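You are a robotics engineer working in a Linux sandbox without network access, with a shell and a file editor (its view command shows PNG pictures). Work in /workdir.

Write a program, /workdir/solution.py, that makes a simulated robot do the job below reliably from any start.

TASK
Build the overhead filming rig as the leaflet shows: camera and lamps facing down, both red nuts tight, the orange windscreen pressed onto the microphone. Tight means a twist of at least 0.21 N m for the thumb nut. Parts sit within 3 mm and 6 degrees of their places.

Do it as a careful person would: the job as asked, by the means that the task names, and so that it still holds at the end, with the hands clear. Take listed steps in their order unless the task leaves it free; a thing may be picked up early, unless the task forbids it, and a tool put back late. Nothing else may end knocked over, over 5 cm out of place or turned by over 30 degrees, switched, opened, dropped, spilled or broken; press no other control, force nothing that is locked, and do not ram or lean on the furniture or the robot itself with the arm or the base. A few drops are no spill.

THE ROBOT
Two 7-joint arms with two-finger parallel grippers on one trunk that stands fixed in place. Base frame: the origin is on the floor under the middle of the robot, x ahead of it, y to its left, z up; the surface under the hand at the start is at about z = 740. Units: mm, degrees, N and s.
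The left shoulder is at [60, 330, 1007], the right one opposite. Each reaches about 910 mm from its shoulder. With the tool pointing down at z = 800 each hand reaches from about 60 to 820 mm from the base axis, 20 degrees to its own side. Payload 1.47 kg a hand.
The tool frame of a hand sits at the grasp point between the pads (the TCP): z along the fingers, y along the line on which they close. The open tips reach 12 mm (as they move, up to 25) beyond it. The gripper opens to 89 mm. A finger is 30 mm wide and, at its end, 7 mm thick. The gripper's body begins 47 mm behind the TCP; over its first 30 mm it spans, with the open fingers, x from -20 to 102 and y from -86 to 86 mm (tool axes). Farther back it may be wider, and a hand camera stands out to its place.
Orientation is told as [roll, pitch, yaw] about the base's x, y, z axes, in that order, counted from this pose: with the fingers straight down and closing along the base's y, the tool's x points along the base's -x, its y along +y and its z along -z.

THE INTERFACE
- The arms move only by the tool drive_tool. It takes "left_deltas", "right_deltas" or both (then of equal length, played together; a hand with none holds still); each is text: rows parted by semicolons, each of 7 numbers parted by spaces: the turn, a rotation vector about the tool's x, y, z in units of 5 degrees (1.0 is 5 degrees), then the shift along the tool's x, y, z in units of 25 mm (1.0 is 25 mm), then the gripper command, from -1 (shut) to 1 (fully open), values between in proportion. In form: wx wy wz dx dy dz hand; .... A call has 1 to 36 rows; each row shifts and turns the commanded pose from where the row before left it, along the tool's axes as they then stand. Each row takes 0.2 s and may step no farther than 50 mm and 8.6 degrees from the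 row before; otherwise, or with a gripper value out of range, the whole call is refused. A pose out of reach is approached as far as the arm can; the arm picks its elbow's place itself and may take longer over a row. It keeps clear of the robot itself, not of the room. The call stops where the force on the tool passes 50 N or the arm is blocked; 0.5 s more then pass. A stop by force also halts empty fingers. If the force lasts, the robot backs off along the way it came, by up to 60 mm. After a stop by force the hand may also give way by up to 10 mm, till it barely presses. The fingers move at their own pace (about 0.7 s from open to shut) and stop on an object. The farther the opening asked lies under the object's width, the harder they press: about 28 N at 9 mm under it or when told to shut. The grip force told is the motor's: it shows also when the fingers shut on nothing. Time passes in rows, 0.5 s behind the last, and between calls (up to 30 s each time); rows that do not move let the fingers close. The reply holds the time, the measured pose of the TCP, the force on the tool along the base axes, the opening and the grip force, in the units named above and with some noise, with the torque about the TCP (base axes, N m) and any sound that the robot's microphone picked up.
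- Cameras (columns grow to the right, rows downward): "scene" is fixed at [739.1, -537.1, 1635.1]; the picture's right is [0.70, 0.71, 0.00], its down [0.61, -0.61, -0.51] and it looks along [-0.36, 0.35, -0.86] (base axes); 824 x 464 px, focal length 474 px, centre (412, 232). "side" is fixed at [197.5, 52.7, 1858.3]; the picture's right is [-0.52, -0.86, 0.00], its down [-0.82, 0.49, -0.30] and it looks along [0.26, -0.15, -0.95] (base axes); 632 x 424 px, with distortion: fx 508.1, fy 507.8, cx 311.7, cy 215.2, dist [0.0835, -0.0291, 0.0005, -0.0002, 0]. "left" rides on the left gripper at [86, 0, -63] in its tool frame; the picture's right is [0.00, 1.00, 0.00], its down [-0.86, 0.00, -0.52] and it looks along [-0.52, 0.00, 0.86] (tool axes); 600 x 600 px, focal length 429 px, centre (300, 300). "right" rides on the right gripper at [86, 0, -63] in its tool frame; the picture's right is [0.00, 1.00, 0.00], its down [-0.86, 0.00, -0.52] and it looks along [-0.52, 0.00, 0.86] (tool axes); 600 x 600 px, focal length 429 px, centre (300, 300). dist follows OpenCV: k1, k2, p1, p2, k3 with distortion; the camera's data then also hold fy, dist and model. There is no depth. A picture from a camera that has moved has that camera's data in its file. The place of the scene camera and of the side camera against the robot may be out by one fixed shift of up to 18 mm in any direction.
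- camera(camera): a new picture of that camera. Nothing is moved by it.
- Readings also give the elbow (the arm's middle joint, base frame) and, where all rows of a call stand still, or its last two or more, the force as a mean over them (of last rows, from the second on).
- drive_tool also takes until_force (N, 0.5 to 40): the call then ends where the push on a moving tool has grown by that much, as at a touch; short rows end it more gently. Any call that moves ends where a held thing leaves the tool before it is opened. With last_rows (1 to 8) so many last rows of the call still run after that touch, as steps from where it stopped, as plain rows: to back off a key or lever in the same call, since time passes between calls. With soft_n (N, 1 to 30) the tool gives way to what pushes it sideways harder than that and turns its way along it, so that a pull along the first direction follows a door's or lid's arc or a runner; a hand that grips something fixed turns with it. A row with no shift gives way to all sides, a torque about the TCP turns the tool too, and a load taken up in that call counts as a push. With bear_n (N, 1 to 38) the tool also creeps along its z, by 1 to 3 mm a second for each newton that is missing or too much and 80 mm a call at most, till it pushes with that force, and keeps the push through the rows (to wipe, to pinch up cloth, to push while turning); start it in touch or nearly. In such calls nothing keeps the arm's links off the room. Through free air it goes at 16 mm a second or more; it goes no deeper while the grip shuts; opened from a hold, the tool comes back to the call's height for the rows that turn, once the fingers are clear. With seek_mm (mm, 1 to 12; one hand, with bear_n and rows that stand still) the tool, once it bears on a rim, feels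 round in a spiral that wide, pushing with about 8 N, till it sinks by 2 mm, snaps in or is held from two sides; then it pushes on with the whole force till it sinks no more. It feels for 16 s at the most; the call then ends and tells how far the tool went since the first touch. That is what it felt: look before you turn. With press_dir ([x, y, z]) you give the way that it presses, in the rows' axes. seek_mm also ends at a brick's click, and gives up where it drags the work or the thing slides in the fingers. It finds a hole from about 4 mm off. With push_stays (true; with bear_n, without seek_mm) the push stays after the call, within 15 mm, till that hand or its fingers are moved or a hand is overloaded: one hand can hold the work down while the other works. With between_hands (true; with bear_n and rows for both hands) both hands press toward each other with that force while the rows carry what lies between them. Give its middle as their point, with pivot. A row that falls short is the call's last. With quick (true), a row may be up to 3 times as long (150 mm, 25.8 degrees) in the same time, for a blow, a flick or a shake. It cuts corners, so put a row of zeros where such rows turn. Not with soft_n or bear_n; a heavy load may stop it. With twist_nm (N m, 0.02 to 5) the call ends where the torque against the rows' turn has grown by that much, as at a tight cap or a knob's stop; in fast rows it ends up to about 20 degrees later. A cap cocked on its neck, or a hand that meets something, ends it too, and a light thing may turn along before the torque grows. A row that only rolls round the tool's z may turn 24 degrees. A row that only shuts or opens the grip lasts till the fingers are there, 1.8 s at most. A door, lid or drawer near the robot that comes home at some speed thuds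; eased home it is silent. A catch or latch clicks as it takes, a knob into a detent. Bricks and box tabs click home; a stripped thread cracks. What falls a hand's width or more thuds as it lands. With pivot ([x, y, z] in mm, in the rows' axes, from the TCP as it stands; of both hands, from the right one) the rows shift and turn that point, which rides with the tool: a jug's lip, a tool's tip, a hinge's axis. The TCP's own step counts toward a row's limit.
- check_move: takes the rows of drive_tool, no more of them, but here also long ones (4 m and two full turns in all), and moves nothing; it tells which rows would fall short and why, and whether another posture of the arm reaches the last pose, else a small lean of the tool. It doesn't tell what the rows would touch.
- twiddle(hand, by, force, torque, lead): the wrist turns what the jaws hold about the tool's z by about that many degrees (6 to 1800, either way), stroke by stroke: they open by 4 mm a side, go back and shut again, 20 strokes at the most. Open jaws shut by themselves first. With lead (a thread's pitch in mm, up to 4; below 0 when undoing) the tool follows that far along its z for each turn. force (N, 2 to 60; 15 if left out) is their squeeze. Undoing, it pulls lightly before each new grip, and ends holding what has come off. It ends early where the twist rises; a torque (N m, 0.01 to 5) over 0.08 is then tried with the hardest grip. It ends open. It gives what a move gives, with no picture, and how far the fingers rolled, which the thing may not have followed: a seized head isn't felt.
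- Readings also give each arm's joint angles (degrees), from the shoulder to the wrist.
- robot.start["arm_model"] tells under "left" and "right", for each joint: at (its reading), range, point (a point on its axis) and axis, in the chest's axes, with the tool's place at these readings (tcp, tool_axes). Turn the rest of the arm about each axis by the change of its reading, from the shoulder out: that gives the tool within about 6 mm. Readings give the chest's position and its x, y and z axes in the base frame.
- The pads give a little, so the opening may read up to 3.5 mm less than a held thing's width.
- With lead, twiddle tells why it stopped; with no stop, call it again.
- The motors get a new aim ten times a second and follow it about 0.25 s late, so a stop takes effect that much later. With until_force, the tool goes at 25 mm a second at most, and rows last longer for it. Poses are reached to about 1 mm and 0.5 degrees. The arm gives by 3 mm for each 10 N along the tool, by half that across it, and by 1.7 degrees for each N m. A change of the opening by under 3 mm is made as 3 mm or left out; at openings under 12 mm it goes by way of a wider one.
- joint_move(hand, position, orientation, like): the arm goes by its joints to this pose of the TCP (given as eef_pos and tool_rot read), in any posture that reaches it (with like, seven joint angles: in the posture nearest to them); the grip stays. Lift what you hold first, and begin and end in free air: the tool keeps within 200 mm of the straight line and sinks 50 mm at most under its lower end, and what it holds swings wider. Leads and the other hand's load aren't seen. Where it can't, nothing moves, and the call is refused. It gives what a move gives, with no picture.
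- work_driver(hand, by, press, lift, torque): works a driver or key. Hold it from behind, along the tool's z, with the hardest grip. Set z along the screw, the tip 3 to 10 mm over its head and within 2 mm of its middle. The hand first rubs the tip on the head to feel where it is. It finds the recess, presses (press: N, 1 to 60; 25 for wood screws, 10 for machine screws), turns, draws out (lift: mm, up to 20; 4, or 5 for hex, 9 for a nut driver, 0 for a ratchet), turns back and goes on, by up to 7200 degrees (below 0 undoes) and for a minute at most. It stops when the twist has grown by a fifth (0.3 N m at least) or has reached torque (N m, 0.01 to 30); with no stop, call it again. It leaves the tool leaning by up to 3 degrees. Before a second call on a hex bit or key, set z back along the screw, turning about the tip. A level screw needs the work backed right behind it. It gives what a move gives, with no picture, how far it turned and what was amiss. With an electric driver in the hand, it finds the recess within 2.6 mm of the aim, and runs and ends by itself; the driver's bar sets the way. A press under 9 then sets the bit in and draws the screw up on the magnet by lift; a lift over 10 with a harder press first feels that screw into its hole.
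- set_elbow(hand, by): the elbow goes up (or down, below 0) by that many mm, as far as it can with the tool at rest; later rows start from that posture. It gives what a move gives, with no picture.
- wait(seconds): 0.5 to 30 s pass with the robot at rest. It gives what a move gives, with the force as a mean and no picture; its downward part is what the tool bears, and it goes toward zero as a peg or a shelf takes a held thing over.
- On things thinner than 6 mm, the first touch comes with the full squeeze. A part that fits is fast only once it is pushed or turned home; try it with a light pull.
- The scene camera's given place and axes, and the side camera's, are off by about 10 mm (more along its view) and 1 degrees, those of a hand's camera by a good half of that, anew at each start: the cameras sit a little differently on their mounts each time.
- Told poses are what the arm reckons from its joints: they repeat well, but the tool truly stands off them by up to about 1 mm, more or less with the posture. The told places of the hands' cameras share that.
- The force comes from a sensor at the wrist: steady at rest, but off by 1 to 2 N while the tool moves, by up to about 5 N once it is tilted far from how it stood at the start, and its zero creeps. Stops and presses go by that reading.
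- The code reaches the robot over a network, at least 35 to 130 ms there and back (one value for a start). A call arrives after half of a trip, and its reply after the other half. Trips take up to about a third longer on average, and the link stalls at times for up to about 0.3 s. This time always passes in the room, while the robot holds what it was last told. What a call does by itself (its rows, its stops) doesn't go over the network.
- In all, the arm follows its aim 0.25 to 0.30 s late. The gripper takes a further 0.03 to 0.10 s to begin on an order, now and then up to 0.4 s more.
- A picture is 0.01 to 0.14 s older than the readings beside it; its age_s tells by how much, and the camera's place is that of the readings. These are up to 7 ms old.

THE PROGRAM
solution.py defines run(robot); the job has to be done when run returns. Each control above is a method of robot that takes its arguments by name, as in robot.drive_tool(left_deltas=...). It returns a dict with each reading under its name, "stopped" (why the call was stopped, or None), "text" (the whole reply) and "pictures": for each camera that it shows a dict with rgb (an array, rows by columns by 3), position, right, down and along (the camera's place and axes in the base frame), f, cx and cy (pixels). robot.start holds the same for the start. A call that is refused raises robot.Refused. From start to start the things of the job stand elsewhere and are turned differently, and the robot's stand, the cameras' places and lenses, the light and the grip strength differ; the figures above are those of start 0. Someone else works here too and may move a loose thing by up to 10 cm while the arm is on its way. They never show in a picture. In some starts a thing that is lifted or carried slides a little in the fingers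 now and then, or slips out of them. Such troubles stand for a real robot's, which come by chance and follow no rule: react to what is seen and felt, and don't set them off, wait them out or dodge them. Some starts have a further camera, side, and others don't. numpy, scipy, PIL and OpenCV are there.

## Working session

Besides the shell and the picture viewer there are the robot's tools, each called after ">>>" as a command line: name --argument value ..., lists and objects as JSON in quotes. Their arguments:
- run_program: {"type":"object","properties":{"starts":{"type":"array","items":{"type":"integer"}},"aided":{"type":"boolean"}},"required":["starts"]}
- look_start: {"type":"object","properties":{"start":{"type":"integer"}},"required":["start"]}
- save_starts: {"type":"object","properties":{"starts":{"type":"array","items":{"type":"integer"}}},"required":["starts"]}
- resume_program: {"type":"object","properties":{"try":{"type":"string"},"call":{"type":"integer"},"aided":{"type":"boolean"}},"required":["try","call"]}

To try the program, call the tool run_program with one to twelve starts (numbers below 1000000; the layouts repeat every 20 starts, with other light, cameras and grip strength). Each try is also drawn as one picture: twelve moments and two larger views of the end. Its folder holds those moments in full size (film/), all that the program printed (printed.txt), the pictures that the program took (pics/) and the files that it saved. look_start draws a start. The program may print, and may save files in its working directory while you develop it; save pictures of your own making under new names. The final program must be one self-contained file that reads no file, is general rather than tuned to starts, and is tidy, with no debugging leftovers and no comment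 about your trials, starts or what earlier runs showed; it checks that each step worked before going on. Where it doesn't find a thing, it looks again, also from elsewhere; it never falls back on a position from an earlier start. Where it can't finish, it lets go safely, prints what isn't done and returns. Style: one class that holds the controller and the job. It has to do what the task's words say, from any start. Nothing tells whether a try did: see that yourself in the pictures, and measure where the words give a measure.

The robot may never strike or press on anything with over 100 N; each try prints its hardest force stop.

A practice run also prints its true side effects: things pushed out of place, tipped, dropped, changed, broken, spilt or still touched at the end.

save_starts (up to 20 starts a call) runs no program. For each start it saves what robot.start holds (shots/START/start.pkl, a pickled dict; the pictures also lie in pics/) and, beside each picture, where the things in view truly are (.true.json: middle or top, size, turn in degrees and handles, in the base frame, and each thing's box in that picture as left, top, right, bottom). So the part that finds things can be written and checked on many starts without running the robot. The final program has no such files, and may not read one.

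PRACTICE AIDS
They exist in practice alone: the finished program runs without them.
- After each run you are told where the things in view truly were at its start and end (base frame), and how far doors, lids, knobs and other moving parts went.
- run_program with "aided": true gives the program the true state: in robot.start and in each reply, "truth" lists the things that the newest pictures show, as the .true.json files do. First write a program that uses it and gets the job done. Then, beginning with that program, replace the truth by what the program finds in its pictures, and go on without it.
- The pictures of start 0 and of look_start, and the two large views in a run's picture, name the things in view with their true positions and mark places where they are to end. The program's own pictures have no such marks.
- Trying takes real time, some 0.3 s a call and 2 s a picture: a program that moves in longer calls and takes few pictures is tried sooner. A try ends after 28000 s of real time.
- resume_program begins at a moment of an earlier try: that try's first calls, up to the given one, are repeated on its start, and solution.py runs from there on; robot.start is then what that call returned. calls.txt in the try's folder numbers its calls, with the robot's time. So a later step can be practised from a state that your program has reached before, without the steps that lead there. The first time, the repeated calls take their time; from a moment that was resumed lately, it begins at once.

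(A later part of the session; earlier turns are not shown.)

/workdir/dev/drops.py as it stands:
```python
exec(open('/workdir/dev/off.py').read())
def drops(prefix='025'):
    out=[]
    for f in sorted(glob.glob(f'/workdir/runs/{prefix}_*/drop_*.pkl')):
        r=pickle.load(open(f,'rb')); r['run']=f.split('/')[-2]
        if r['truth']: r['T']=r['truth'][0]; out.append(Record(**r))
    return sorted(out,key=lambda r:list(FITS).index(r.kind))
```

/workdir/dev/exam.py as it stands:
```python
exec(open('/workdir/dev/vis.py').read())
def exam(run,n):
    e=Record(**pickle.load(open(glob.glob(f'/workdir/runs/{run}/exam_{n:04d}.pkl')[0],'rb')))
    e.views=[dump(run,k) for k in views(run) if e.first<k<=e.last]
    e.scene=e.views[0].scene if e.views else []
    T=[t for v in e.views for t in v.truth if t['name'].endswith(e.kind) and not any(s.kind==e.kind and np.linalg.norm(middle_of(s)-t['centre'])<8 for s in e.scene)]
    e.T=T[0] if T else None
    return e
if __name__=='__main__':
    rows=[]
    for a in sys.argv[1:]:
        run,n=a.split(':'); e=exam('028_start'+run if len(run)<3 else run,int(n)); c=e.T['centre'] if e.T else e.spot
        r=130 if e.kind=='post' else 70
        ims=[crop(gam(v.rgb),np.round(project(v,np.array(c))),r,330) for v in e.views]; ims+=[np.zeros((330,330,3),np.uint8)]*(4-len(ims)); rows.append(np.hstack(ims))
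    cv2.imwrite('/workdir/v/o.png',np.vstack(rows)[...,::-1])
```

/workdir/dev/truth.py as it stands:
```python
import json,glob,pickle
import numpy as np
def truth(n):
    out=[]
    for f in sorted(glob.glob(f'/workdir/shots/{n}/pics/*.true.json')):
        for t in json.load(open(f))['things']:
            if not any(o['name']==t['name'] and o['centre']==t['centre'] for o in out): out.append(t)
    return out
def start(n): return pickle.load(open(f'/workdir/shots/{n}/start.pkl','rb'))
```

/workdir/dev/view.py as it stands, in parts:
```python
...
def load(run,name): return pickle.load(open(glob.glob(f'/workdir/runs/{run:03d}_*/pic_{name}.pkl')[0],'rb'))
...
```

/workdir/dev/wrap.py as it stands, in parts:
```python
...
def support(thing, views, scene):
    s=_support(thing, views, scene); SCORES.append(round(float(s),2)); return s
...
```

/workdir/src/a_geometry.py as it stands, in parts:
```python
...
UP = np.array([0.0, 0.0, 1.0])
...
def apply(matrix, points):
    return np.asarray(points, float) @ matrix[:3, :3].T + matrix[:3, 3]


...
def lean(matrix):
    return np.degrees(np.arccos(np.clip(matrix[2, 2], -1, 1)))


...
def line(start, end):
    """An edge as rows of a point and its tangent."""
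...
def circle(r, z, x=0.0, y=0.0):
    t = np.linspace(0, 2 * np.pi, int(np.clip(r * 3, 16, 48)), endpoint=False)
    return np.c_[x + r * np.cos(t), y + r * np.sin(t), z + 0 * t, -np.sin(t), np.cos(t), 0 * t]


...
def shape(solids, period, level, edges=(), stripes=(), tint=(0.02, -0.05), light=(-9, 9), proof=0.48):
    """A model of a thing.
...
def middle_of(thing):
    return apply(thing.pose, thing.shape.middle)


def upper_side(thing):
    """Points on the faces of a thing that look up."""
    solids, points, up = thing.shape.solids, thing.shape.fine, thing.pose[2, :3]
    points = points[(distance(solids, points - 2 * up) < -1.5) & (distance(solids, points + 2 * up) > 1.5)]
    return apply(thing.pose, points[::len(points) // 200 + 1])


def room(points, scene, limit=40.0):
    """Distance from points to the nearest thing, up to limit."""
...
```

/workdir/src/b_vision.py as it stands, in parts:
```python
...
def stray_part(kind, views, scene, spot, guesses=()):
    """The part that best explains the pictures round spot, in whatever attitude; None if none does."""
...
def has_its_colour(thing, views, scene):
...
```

View /workdir/v/o.png

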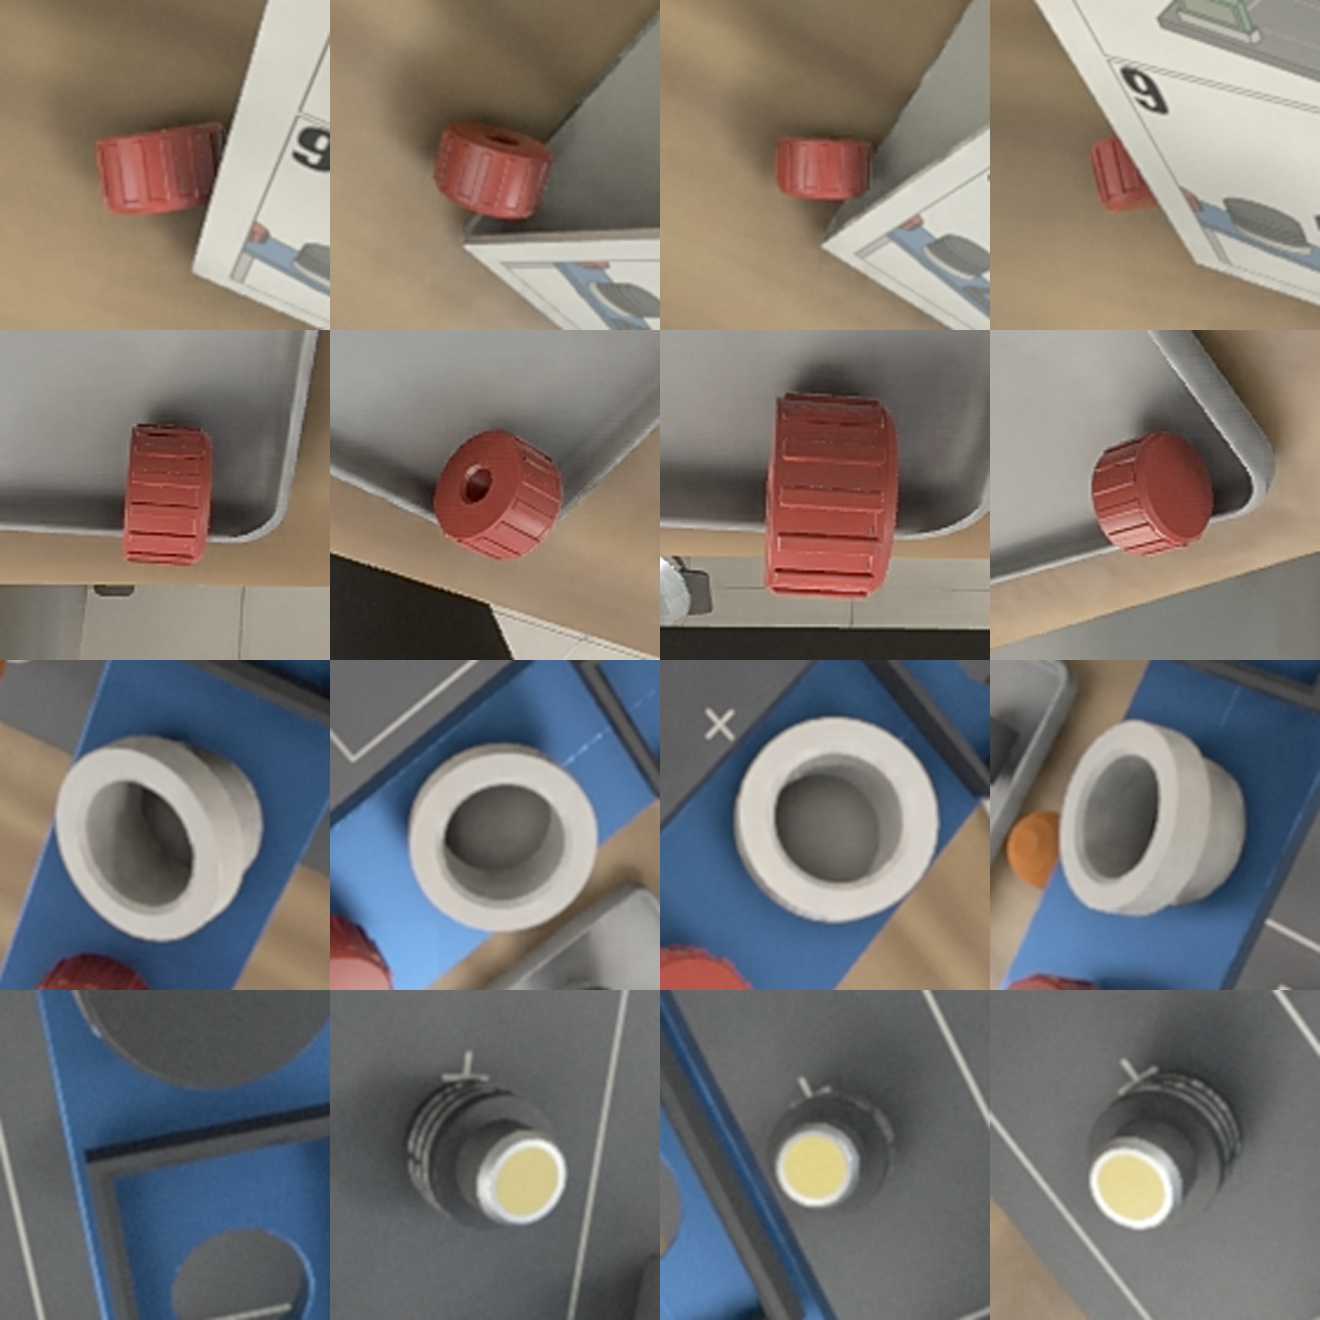

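```bash
cd /workdir; ls runs/028_start29/pics | head -5; ls runs/028_start29/pics | grep scene | head; dev/cl 028_start29 326 333 210; dev/cl 028_start23 1055 1056 250; python3 - <<'E'
import cv2,glob,numpy as np
ims=[cv2.imread(sorted(glob.glob(f'/workdir/runs/028_start{s}/pics/*scene.png'))[-1]) for s in (29,23)]
cv2.imwrite('/workdir/v/o.png',np.hstack(ims))
E
```

```text
000_left.json
000_left.png
000_right.json
000_right.png
000_scene.json
000_scene.json
000_scene.png
143_scene.json
143_scene.png
248_scene.json
248_scene.png
381_scene.json
381_scene.png
462_scene.json
462_scene.png
 #326 l joint p[324.4,453.7,965.4] [-9.4,-8.1,-164.0] e[ 0.9 -0.2 0.4] F[-0.1,-0.4,-0.2] T[0.07,0.0,-0.02] w88.7
 #328 picture
 #329 l joint p[203.5,582.6,970.1] [8.7,-5.3,-108.2] e[ 4.9 -4.1 3.3] F[9.5,-17.9,7.9] T[1.96,0.46,-1.25] w88.7
 #331 picture
 #332 l joint p[205.2,580.7,968.7] [8.6,-5.5,-109.1] e[-86.4 301.5 20.8] F[0.2,-0.4,0.4] T[0.06,0.03,0.0] w88.7 stops so far: 1,the hardest at 50 N stopped : the force on the tool passed its limit at 50 N (the 
EXAM 332 post [198. 464. 740.] True [0.44,0.44] vs truth [-336.5 -20.3 -83. ] tilt 90/0 23s
PLAN post None 0.2s
RIGHT post r w20/32 g0.8 -8>-8 lean 90>90 at [ 539.6 -379.4 753.9] 7s
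 #333 l joint p[369.6,401.3,1120.0] [-0.2,-0.1,179.8] e[-0.4 1.3 0. ] F[0.2,-1.1,0.3] T[0.16,0.03,-0.01] w88.7 stops so far: 1,the hardest at 50 N
 #1055 picture
 #1056 l joint p[207.2,553.8,855.5] [18.4,-27.0,-94.3] e[6.7 0.8 6.5] F[-0.9,2.0,0.2] T[-0.23,-0.09,-0.06] w88.7 the left wrist leant on something,up to 24 N stops so far: 1,the hardest at 50 N stopped : the force on the tool passed its limit at 50 N
```

View /workdir/v/o.png

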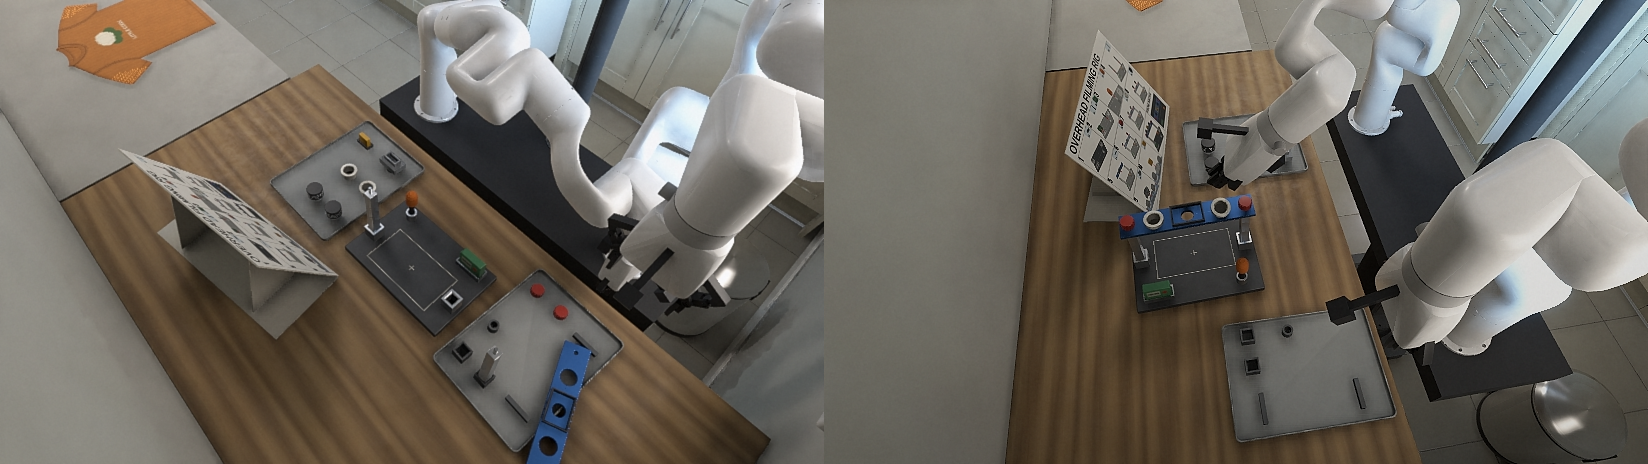

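```bash
cd /workdir; python3 - <<'E'
import cv2,glob,json,numpy as np
print(json.load(open('runs/028_start29/pics/000_scene.json')))
ims=[]
for s in (29,23,21,24,26,33):
    f=f'/workdir/runs/028_start{s}/pics/000_scene.png'; im=cv2.imread(f); j=json.load(open(f[:-3]+'json'))
    R=np.array([j['right'],j['down'],j['along']]); p=np.array(j['position'])
    for x in range(-100,1000,100):
        for y in (-700,-600,600,700,800):
            l=R@(np.array([x,y,740])-p)
            if l[2]>0:
                u=(int(l[0]/l[2]*j['f']+j['cx']),int(l[1]/l[2]*j['f']+j['cy'])); cv2.circle(im,u,3,(0,0,255) if abs(y)==700 else (0,255,255),-1)
                if y==700 and x%200==0: cv2.putText(im,str(x),u,0,.45,(0,255,0),1)
    cv2.putText(im,str(s),(5,20),0,.7,(0,255,0),2); ims.append(im)
cv2.imwrite('/workdir/v/o.png',np.vstack([np.hstack(ims[i:i+2]) for i in (0,2,4)]))
E
```

```text
{'position': [806.8, 420.6, 1732.8], 'right': [-0.7371, 0.6758, 0.0], 'down': [0.5737, 0.6257, -0.5286], 'along': [-0.3573, -0.3896, -0.8489], 'f': 489.3, 'cx': 412.0, 'cy': 232.0, 'age_s': 0.023}
```

View /workdir/v/o.png

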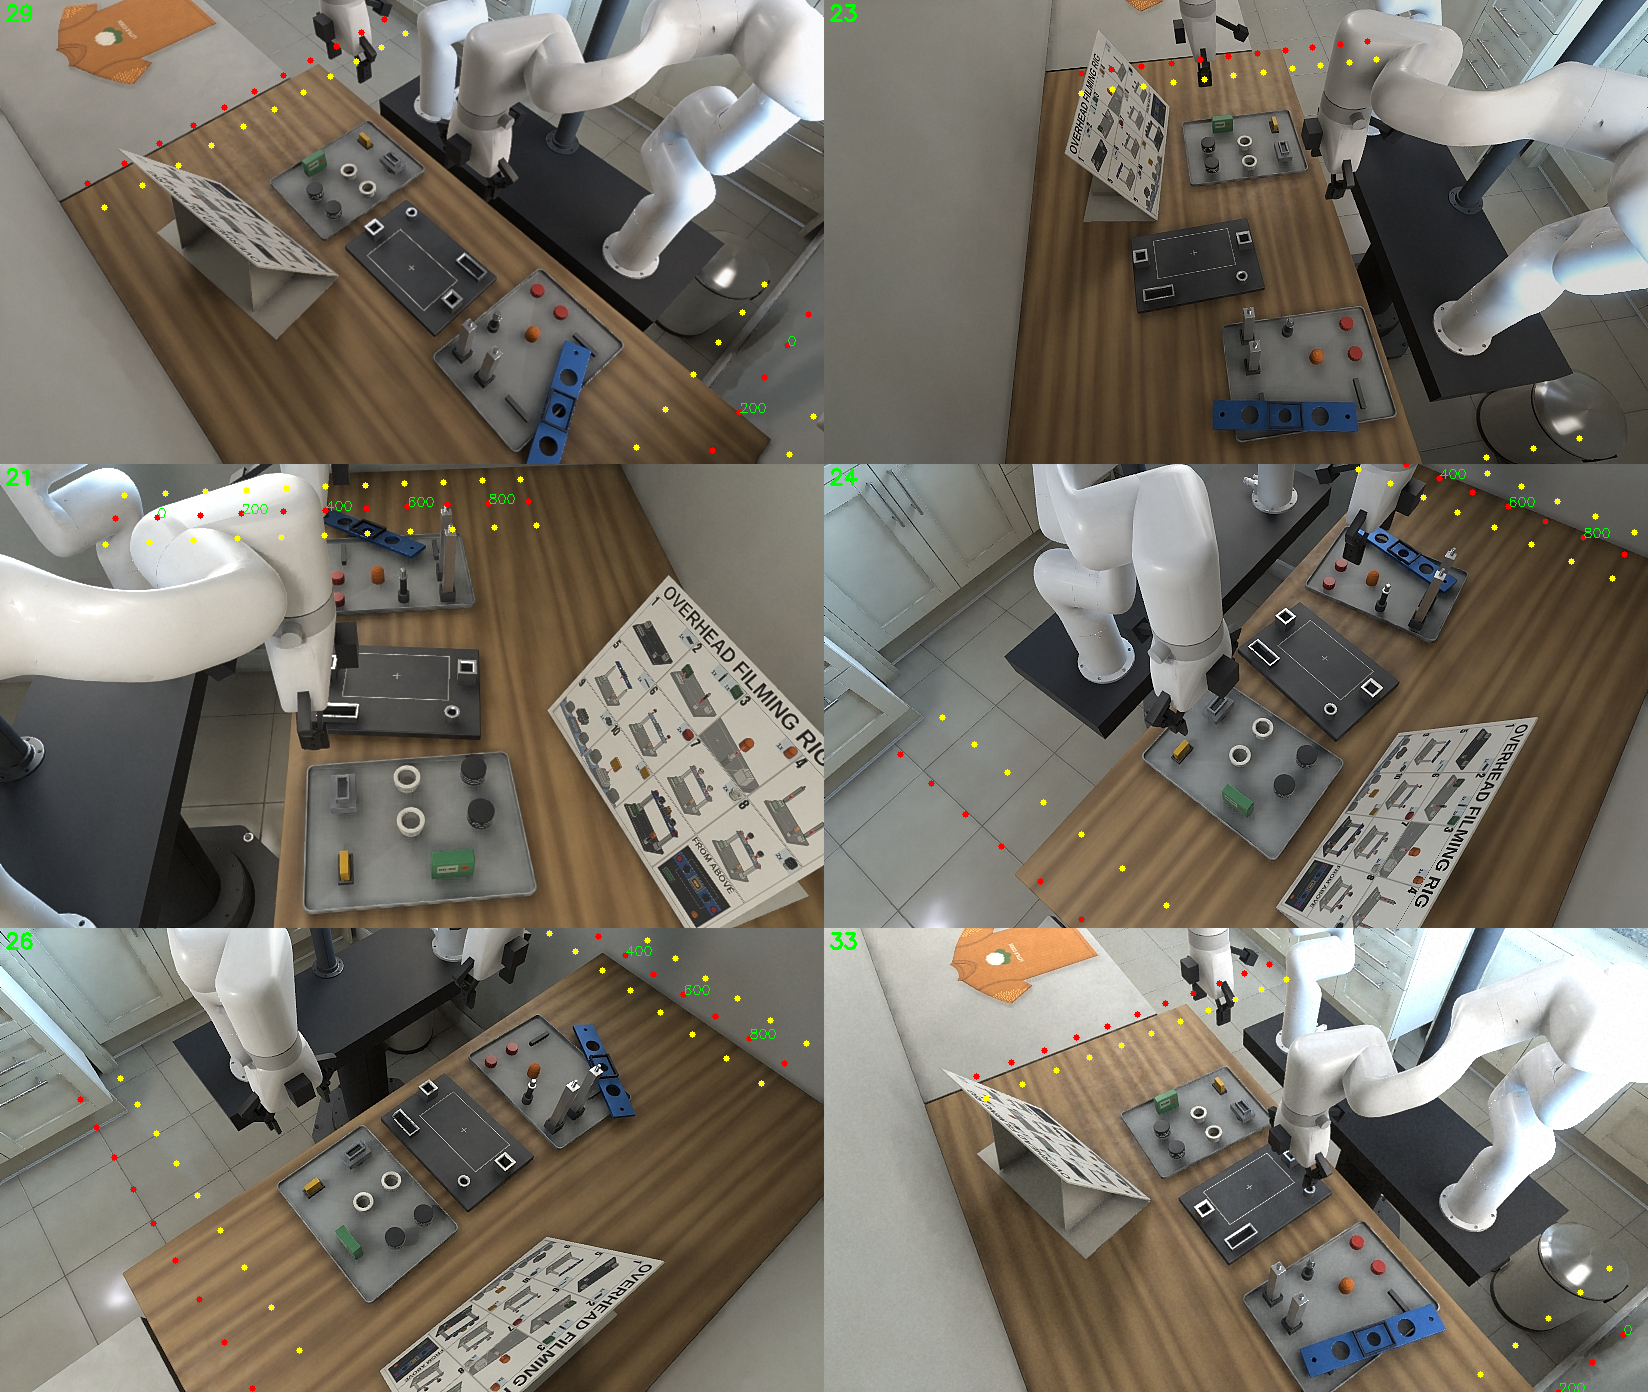

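```bash
cd /workdir; python3 - <<'E'
import cv2,glob,json,numpy as np
ims=[]
X,Y=np.meshgrid(np.arange(1150,100,-4.),np.arange(1000,-900,-4.),indexing='ij')
P=np.stack([X,Y,740+0*X],-1)
for s in range(20):
    acc=np.zeros(X.shape+(3,),np.uint8)
    for k in (s+20,s):
        f=f'/workdir/shots/{k}/pics/000_scene.png'; im=cv2.imread(f); j=json.load(open(f[:-3]+'json'))
        R=np.array([j['right'],j['down'],j['along']]); l=(P-j['position'])@R.T
        u=(l[...,:2]/l[...,2:]*j['f']+[j['cx'],j['cy']]).astype(np.float32); r=cv2.remap(im,u,None,cv2.INTER_LINEAR)
        m=(u[...,0]>1)&(u[...,0]<822)&(u[...,1]>1)&(u[...,1]<462); acc[m]=r[m]
    for y in (600,700,800,-700): cv2.line(acc,((1000-y)//4,0),((1000-y)//4,300),(0,0,255) if abs(y)==700 else (0,255,255),1)
    for x in (300,900): cv2.line(acc,(0,(1150-x)//4),(500,(1150-x)//4),(0,255,0),1)
    cv2.putText(acc,str(s),(5,20),0,.7,(0,255,0),2); ims.append(acc)
cv2.imwrite('/workdir/v/o.png',np.vstack([np.hstack(ims[i:i+4]) for i in range(0,20,4)]))
E
```

```text
(no output)
```

View /workdir/v/o.png

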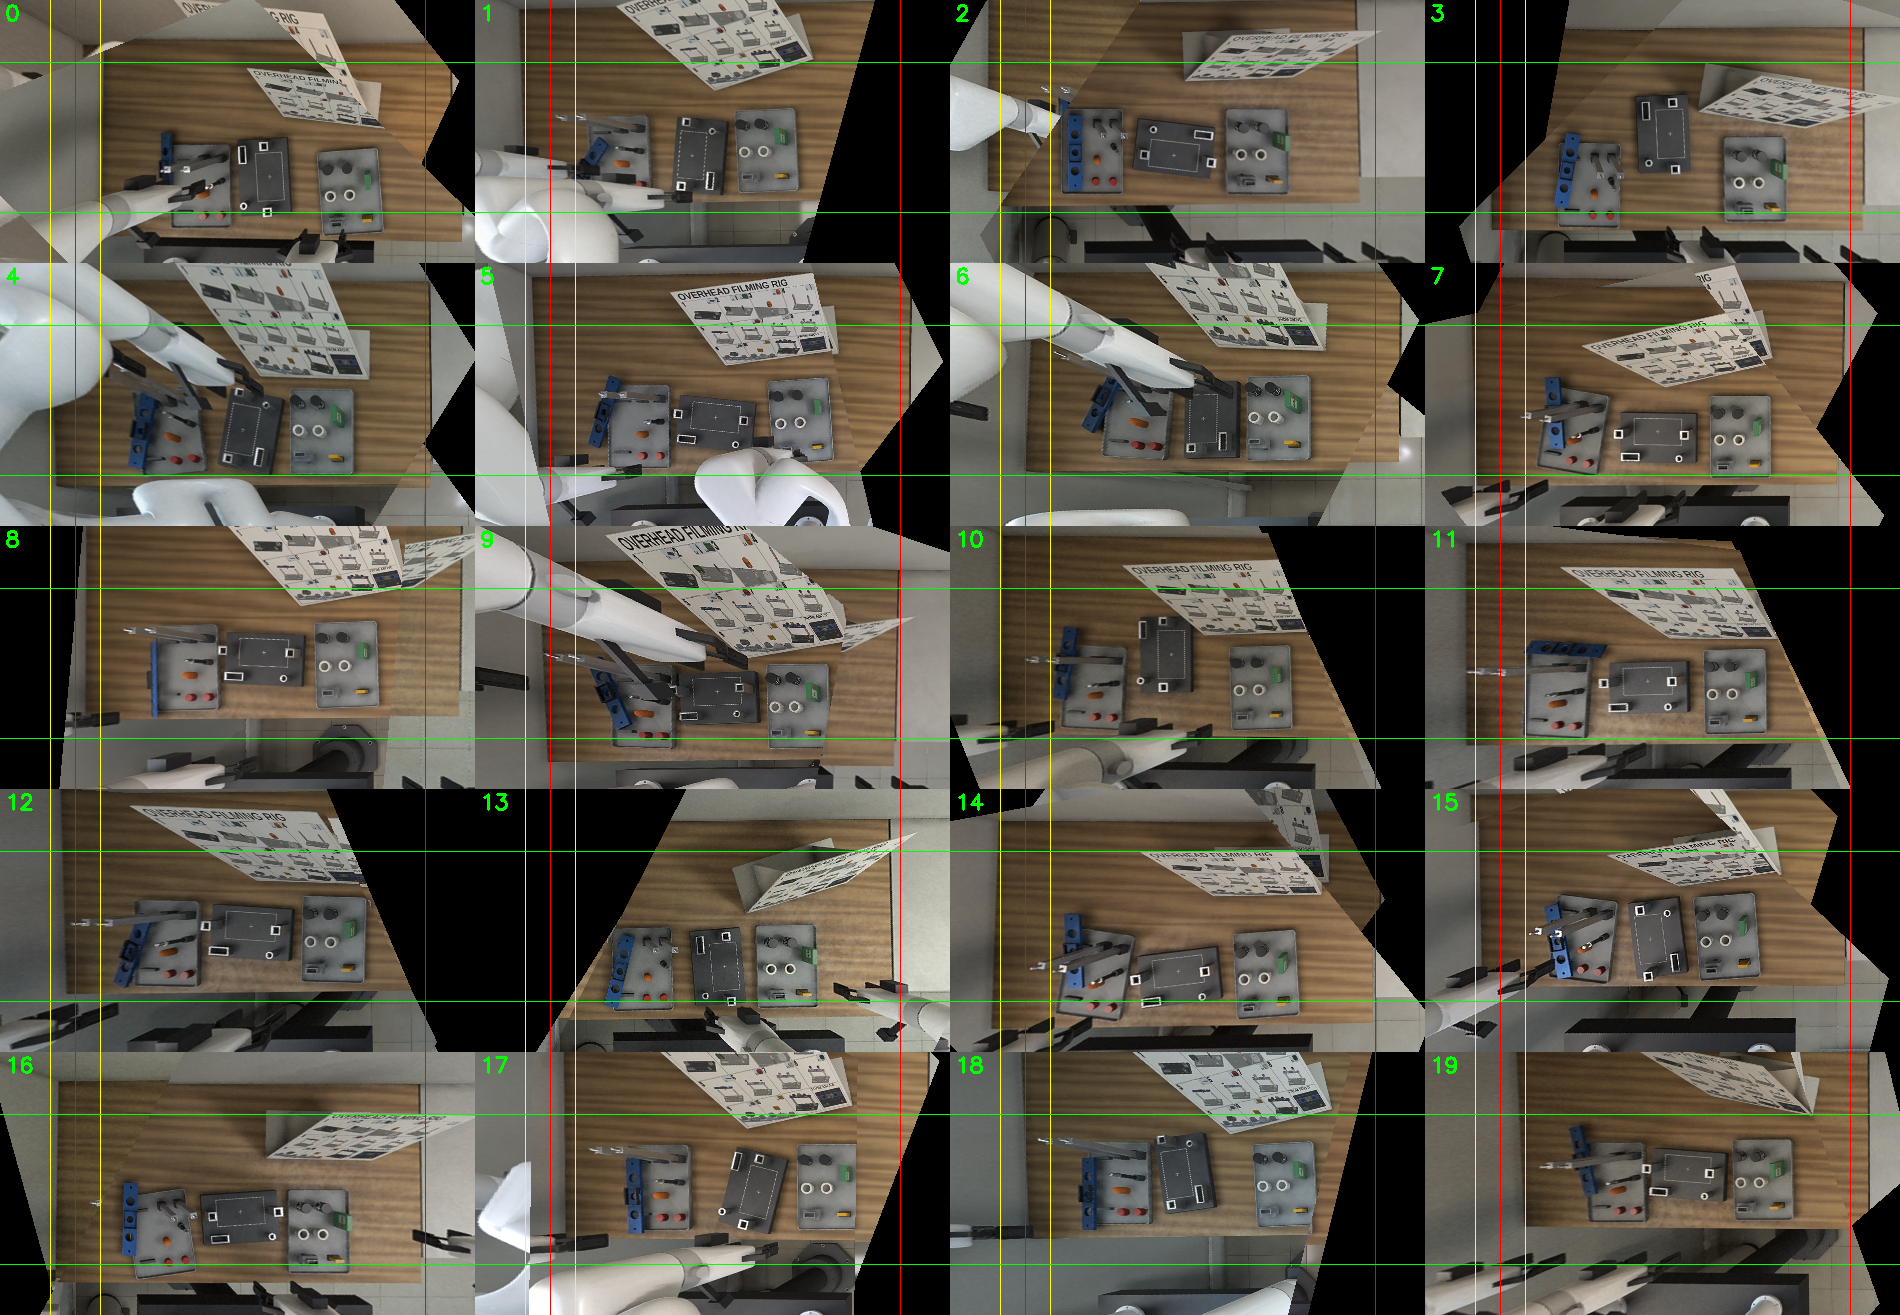

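```bash
cd /workdir; g(){ echo "=== $1"; dev/ls 028_start$1 130 | grep -E '^(LIES|EXAM.*True|RIGHT|SETBACK|REFUSED|Trace|==)' | awk -v a="$2" -v b="$3" '/^== checkpoint/{if($3==a)p=1; if($3==b)p=0} p' | grep -v '^==' | grep -v 'slipped in' | sed -E 's/last seen \[[^]]*\]//; s/ +/ /g' ; }; g 27 62 845; g 32 62 1389; g 33 122 323; g 28 114 211; cat dev/t11.py dev/off.py
```

```text
=== 27
LIES microphone [([438.0, 312.0, 762.0], 108)]
EXAM 90 microphone [411. 314. 744.3] True [0.67, 0.59] vs truth [ 0.1 0. -0.8] tilt 109/108 8s
RIGHT microphone l w14/26 g0.7 4>-15 lean 109>90 at [445. 332. 752.8] 6s
EXAM 127 microphone [405. 332.1 744.3] True [0.62, 0.58] vs truth [ 0. 0.4 -0.1] tilt 88/88 8s
RIGHT microphone r w14/26 g1.2 43>-45 lean 88>0 at [453. 35. 756.] 3s
EXAM 165 microphone [453.1 34.6 756. ] True [0.79, 0.69] vs truth [-0.3 0.1 -0.1] tilt 0/0 9s
LIES windscreen [([515.0, 149.0, 770.0], 90)]
EXAM 263 windscreen [516. 164. 756.1] True [0.66, 0.55] vs truth [ 0. -0.2 0.1] tilt 91/90 8s
RIGHT windscreen l w27/39 g0.9 -16>-15 lean 91>90 at [429. 381.9 757.6] 13s
EXAM 306 windscreen [431.7 364.8 744.3] True [0.67, 0.67] vs truth [0.3 0.6 0. ] tilt 90/90 8s
RIGHT windscreen r w27/39 g0.9 45>-45 lean 90>0 at [453. 35. 756.1] 4s
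REFUSED joint_move it found no way there; nothing moved
EXAM 346 windscreen [453.4 34.6 756.1] True [0.67, 0.65] vs truth [-0.6 0.2 -0.1] tilt 0/0 9s
LIES post [([488.0, 116.0, 766.0], 90), ([475.0, 174.0, 845.0], 0)]
EXAM 457 post [573. 107. 740.] True [0.74, 0.56] vs truth [0.8 0. 0. ] tilt 90/90 24s
RIGHT post l w20/32 g0.8 -38>-38 lean 90>90 at [429.8 -64.2 766.4] 8s
EXAM 494 post [498.6 -7.2 756.5] True [0.71, 0.5] vs truth [ 0.6 -0.1 -0.1] tilt 90/90 29s
RIGHT post l w20/32 g0.8 -45>45 lean 90>0 at [ 495. -334. 743.9] 4s
EXAM 532 post [ 495.4 -334.6 743.9] True [0.71, 0.6] vs truth [-0.7 0.4 0. ] tilt 0/0 29s
LIES bridge [([586.0, 289.0, 776.0], 14)]
REFUSED joint_move it found no way there; nothing moved
LIES nut [([358.0, 397.0, 752.0], 0), ([346.0, 329.0, 752.0], 0)]
EXAM 665 nut [351. 320. 744.3] True [0.78, 0.73] vs truth [-0.1 0.3 0.4] tilt 0/0 8s
REFUSED joint_move it found no way there; nothing moved
LIES nut [([483.0, 430.0, 752.0], 0), ([475.0, 174.0, 932.0], 0)]
EXAM 781 nut [486. 425. 744.3] True [0.78, 0.78] vs truth [0. 0.5 0.6] tilt 0/0 8s
=== 32
LIES microphone [([607.0, 133.0, 748.0], 88)]
EXAM 105 microphone [630. 125. 740.] True [0.58, 0.57] vs truth [0.6 0.8 0.7] tilt 88/88 9s
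RIGHT microphone l w14/20 g1.5 2>-0 lean 88>90 at [591.6 -80.3 764.4] 12s
EXAM 143 microphone [ 561.4 -106.8 755.8] True [0.49, 0.46] vs truth [ 0.2 -0. -1.1] tilt 86/88 8s
RIGHT microphone l w14/26 g1.2 -41>45 lean 86>0 at [ 630. -100. 755.8] 3s
EXAM 182 microphone [ 629.8 -100.1 755.8] True [0.81, 0.7] vs truth [-0.6 -0.5 -0.3] tilt 0/0 9s
LIES windscreen [([557.0, -12.0, 773.0], 0)]
EXAM 281 windscreen [552. -10. 756.] True [0.74, 0.69] vs truth [ 0.2 -0.6 -0.3] tilt 0/0 8s
LIES post [([510.0, -99.0, 766.0], 90), ([620.0, 85.0, 845.0], 0)]
EXAM 442 post [ 567. -142. 756.7] True [0.72, 0.57] vs truth [-0.3 -0.6 -0.4] tilt 90/90 28s
RIGHT post r w20/32 g1.3 -15>-15 lean 90>90 at [ 677.5 -174.1 766.6] 42s
EXAM 481 post [633.8 -97.5 756.7] True [0.72, 0.59] vs truth [-0.5 -0.7 -0.4] tilt 90/90 27s
RIGHT post r w20/32 g0.9 -37>52 lean 90>0 at [525. 287. 745.] 3s
EXAM 520 post [525.5 287.3 745. ] True [0.64, 0.52] vs truth [0.3 1. 0.6] tilt 0/0 26s
LIES bridge [([642.0, 158.0, 774.0], 22)]
LIES nut [([654.0, 123.0, 754.0], 89), ([620.0, 85.0, 932.0], 0)]
EXAM 721 nut [651. 128. 740.] True [0.56, 0.45] vs truth [1.1 0.6 1.4] tilt 89/89 7s
RIGHT nut l w29/35 g2.6 -23>-22 lean 89>90 at [596.5 263. 759.3] 26s
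EXAM 759 nut [588.4 263.4 745. ] True [0.6, 0.6] vs truth [1.1 0.6 1.4] tilt 91/90 6s
RIGHT nut r w29/41 g1.7 61>-30 lean 91>0 at [ 600. -409. 743.4] 2s
EXAM 800 nut [ 600.3 -409.8 743.4] True [0.77, 0.77] vs truth [-0.2 -0.3 0.4] tilt 0/0 6s
LIES diffuser [([695.0, -377.0, 756.0], 0), ([520.0, -399.0, 756.0], 0)]
EXAM 930 diffuser [ 504. -403. 743.4] True [0.91, 0.9] vs truth [-0.2 -0.3 0.4] tilt 0/0 7s
SETBACK the diffuser is no longer where it was
LIES diffuser [([695.0, -377.0, 756.0], 0), ([520.0, -399.0, 756.0], 0)]
EXAM 959 diffuser [ 690. -376. 743.4] True [0.85, 0.82] vs truth [-0.5 -0.2 0.3] tilt 0/0 7s
LIES diffuser [([616.0, 31.0, 920.0], 0), ([521.0, -397.0, 756.0], 0)]
EXAM 1029 diffuser [ 513. -394. 743.4] True [0.91, 0.91] vs truth [-0.5 -0.5 0.4] tilt 0/0 9s
LIES lamp [([616.0, 31.0, 937.0], 0), ([364.0, 158.0, 760.0], 91)]
EXAM 1250 lamp [369. 155. 740.] True [0.69, 0.66] vs truth [-0.1 0.2 0.2] tilt 91/91 8s
RIGHT lamp r w40/52 g0.9 -39>52 lean 91>0 at [489. 254. 745.] 3s
EXAM 1290 lamp [489.5 255.1 745. ] True [0.76, 0.76] vs truth [ 0.3 -0.1 0.6] tilt 0/0 8s
LIES camera [([453.0, -290.0, 765.0], 0)]
EXAM 1363 camera [ 465. -262. 743.4] True [0.75, 0.46] vs truth [ 0. -0.1 0.6] tilt 0/0 16s
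=== 33
LIES windscreen [([422.0, 326.0, 761.0], 0)]
EXAM 150 windscreen [429. 311. 744.2] True [0.62, 0.62] vs truth [ 0.1 -0.5 -0.3] tilt 0/0 8s
LIES post [([563.0, 330.0, 833.0], 0), ([686.0, 148.0, 750.0], 90)]
EXAM 221 post [612. 182. 740.] True [0.62, 0.62] vs truth [-0.8 0. 0. ] tilt 90/90 26s
RIGHT post l w20/32 g0.8 2>-0 lean 90>90 at [456.5 88.1 765.9] 8s
EXAM 258 post [501.6 10.9 756. ] True [0.65, 0.51] vs truth [-0.7 -0.8 -0.1] tilt 90/90 29s
RIGHT post r w20/32 g0.9 -37>52 lean 90>0 at [489. 335. 744.2] 5s
EXAM 297 post [489.5 335.7 744.2] True [0.63, 0.53] vs truth [-0.6 -0.6 -0.3] tilt 0/0 27s
=== 28
LIES windscreen [([488.0, -206.0, 754.0], 90)]
EXAM 144 windscreen [ 495. -202. 740.] True [0.66, 0.66] vs truth [-1.7 -0.7 0.1] tilt 90/90 7s
RIGHT windscreen l w27/39 g0.8 -38>52 lean 90>0 at [ 675. -133. 755.] 3s
EXAM 185 windscreen [ 675.2 -133.5 755. ] True [0.72, 0.7] vs truth [-1. -0.4 -0.5] tilt 0/0 8s
# offline: righting plans for the recorded drops
exec(open('/workdir/dev/drops.py').read())
from multiprocessing import Pool
cv2.setNumThreads(1)
D=drops(); PP=pickle.load(open('v/poses.pkl','rb'))
def brief(P): return f"{P[:3,3].round()}{tool_angles(P).round()}"
def one(i):
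    r=D[i]; v=dump(r.run,r.near[0]); B=builder(int(r.run.split('start')[1])); B.scene=v.scene; B.plate=v.scene[0]
    part=make(r.kind,PP[i]); B.scene.append(part); o=f"{i} {r.kind[:4]} t{r.T['tilt']}"; t=time.time()
    for step in range(4):
        if lean(part.pose)<45 and min(B.effort(a,part,alike(part.shape,part.pose),hold(*g,tl)).min() for a in B.arms.values() for g in GRIPS[r.kind] for tl in (0,16,30))<9: o+=' OK'; break
        try: m=B.plan_righting(part)
        except Setback as e: o+=' NONE'; break
        B.arm=B.arms[m.hand]; P=B.handiest(part,part.pose,m.grasp); sg=lambda T: np.sign(T[2,0])*(180-lean(T))
        o+=f" [{m.hand[0]} w{m.grasp.width:.0f} g{m.grasp.cost:.1f} c{m.cost:.1f} {sg(P@m.grasp.pose):.0f}>{sg(m.place@m.grasp.pose):.0f} lean{lean(m.place):.0f}]"
        part.pose=m.place
    return o+f" {time.time()-t:.0f}s"
idx=[int(a) for a in sys.argv[1:]] or [i for i in PP if D[i].T['tilt']>5 and i not in (0,3,5,7,9,17,20,32,47,48,49,55)]
with Pool(2) as p:
    for o in p.imap(one,idx): print(o,flush=True)
# offline harness: loads all of src and gives a builder without a robot
import sys,pickle,glob,time,json
sys.path.insert(0,'/workdir/dev')
exec(open('/workdir/dev/vis.py').read()); exec(open('/workdir/src/c_job.py').read())
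from truth import truth as shot_truth
def builder(s=0):
    return RigBuilder(Record(start=pickle.load(open(f'/workdir/shots/{s}/start.pkl','rb')),Refused=RuntimeError))
```

```bash
cd /workdir; cat > dev/t21.py <<'E'
__name__='x'; exec(open('/workdir/dev/exam.py').read())
_b=believable
def believable(thing,views,scene):
    r=_b(thing,views,scene); d=np.linalg.norm(middle_of(thing)-e.T['centre'])
    if d<8: print(f"  d{d:.1f} lean {lean(thing.pose):.0f} sup {support(thing,views,scene):.2f} overlap",{o.kind:round(float(m),2) for o in scene if (m:=np.mean(room(apply(thing.pose, thing.shape.surface), [o]) < -2.5))},has_its_colour(thing,views,scene),round(np.mean(room(upper_side(thing) - 3 * UP, scene) < -1),2))
    return r
for a in sys.argv[1:]:
    run,n=a.split(':'); e=exam('028_start'+run,int(n)); print(a,e.T['centre'],e.T['tilt'],e.spot); stray_part(e.kind,e.views,e.scene,e.spot,e.guesses)
E
OMP_NUM_THREADS=1 python3 dev/t21.py 31:461 23:727 21:1071 24:279 29:252 21:342 2>&1 | uniq | cut -c1-150 | awk '/^[0-9]/{n=0} n++<5'
```

```text
31:461 [344.0, 340.0, 758.0] 90 [354. 335. 744.]
  d1.2 lean 29 sup 0.24 overlap {} True 0.0
  d1.4 lean 29 sup 0.26 overlap {} True 0.0
  d1.9 lean 152 sup 0.19 overlap {} True 0.0
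  d1.8 lean 151 sup 0.21 overlap {} True 0.0
23:727 [564.0, 48.0, 929.0] 20 [552.    50.   923.95]
  d0.8 lean 21 sup 0.83 overlap {'bridge': 0.1} True 0.0
21:1071 [518.0, 135.0, 776.0] 180 [516.   137.   756.22]
  d1.2 lean 179 sup 0.51 overlap {} False 0.0
  d4.8 lean 162 sup 0.35 overlap {'plate': 0.01} True 0.0
  d4.0 lean 164 sup 0.41 overlap {'plate': 0.01} True 0.0
  d3.4 lean 168 sup 0.34 overlap {} False 0.0
24:279 [563.0, 201.0, 833.0] 6 [555.   200.   743.98]
29:252 [525.0, 301.0, 833.0] 0 [537.   338.   744.25]
21:342 [532.0, 227.0, 829.0] 0 [543. 227. 740.]
```

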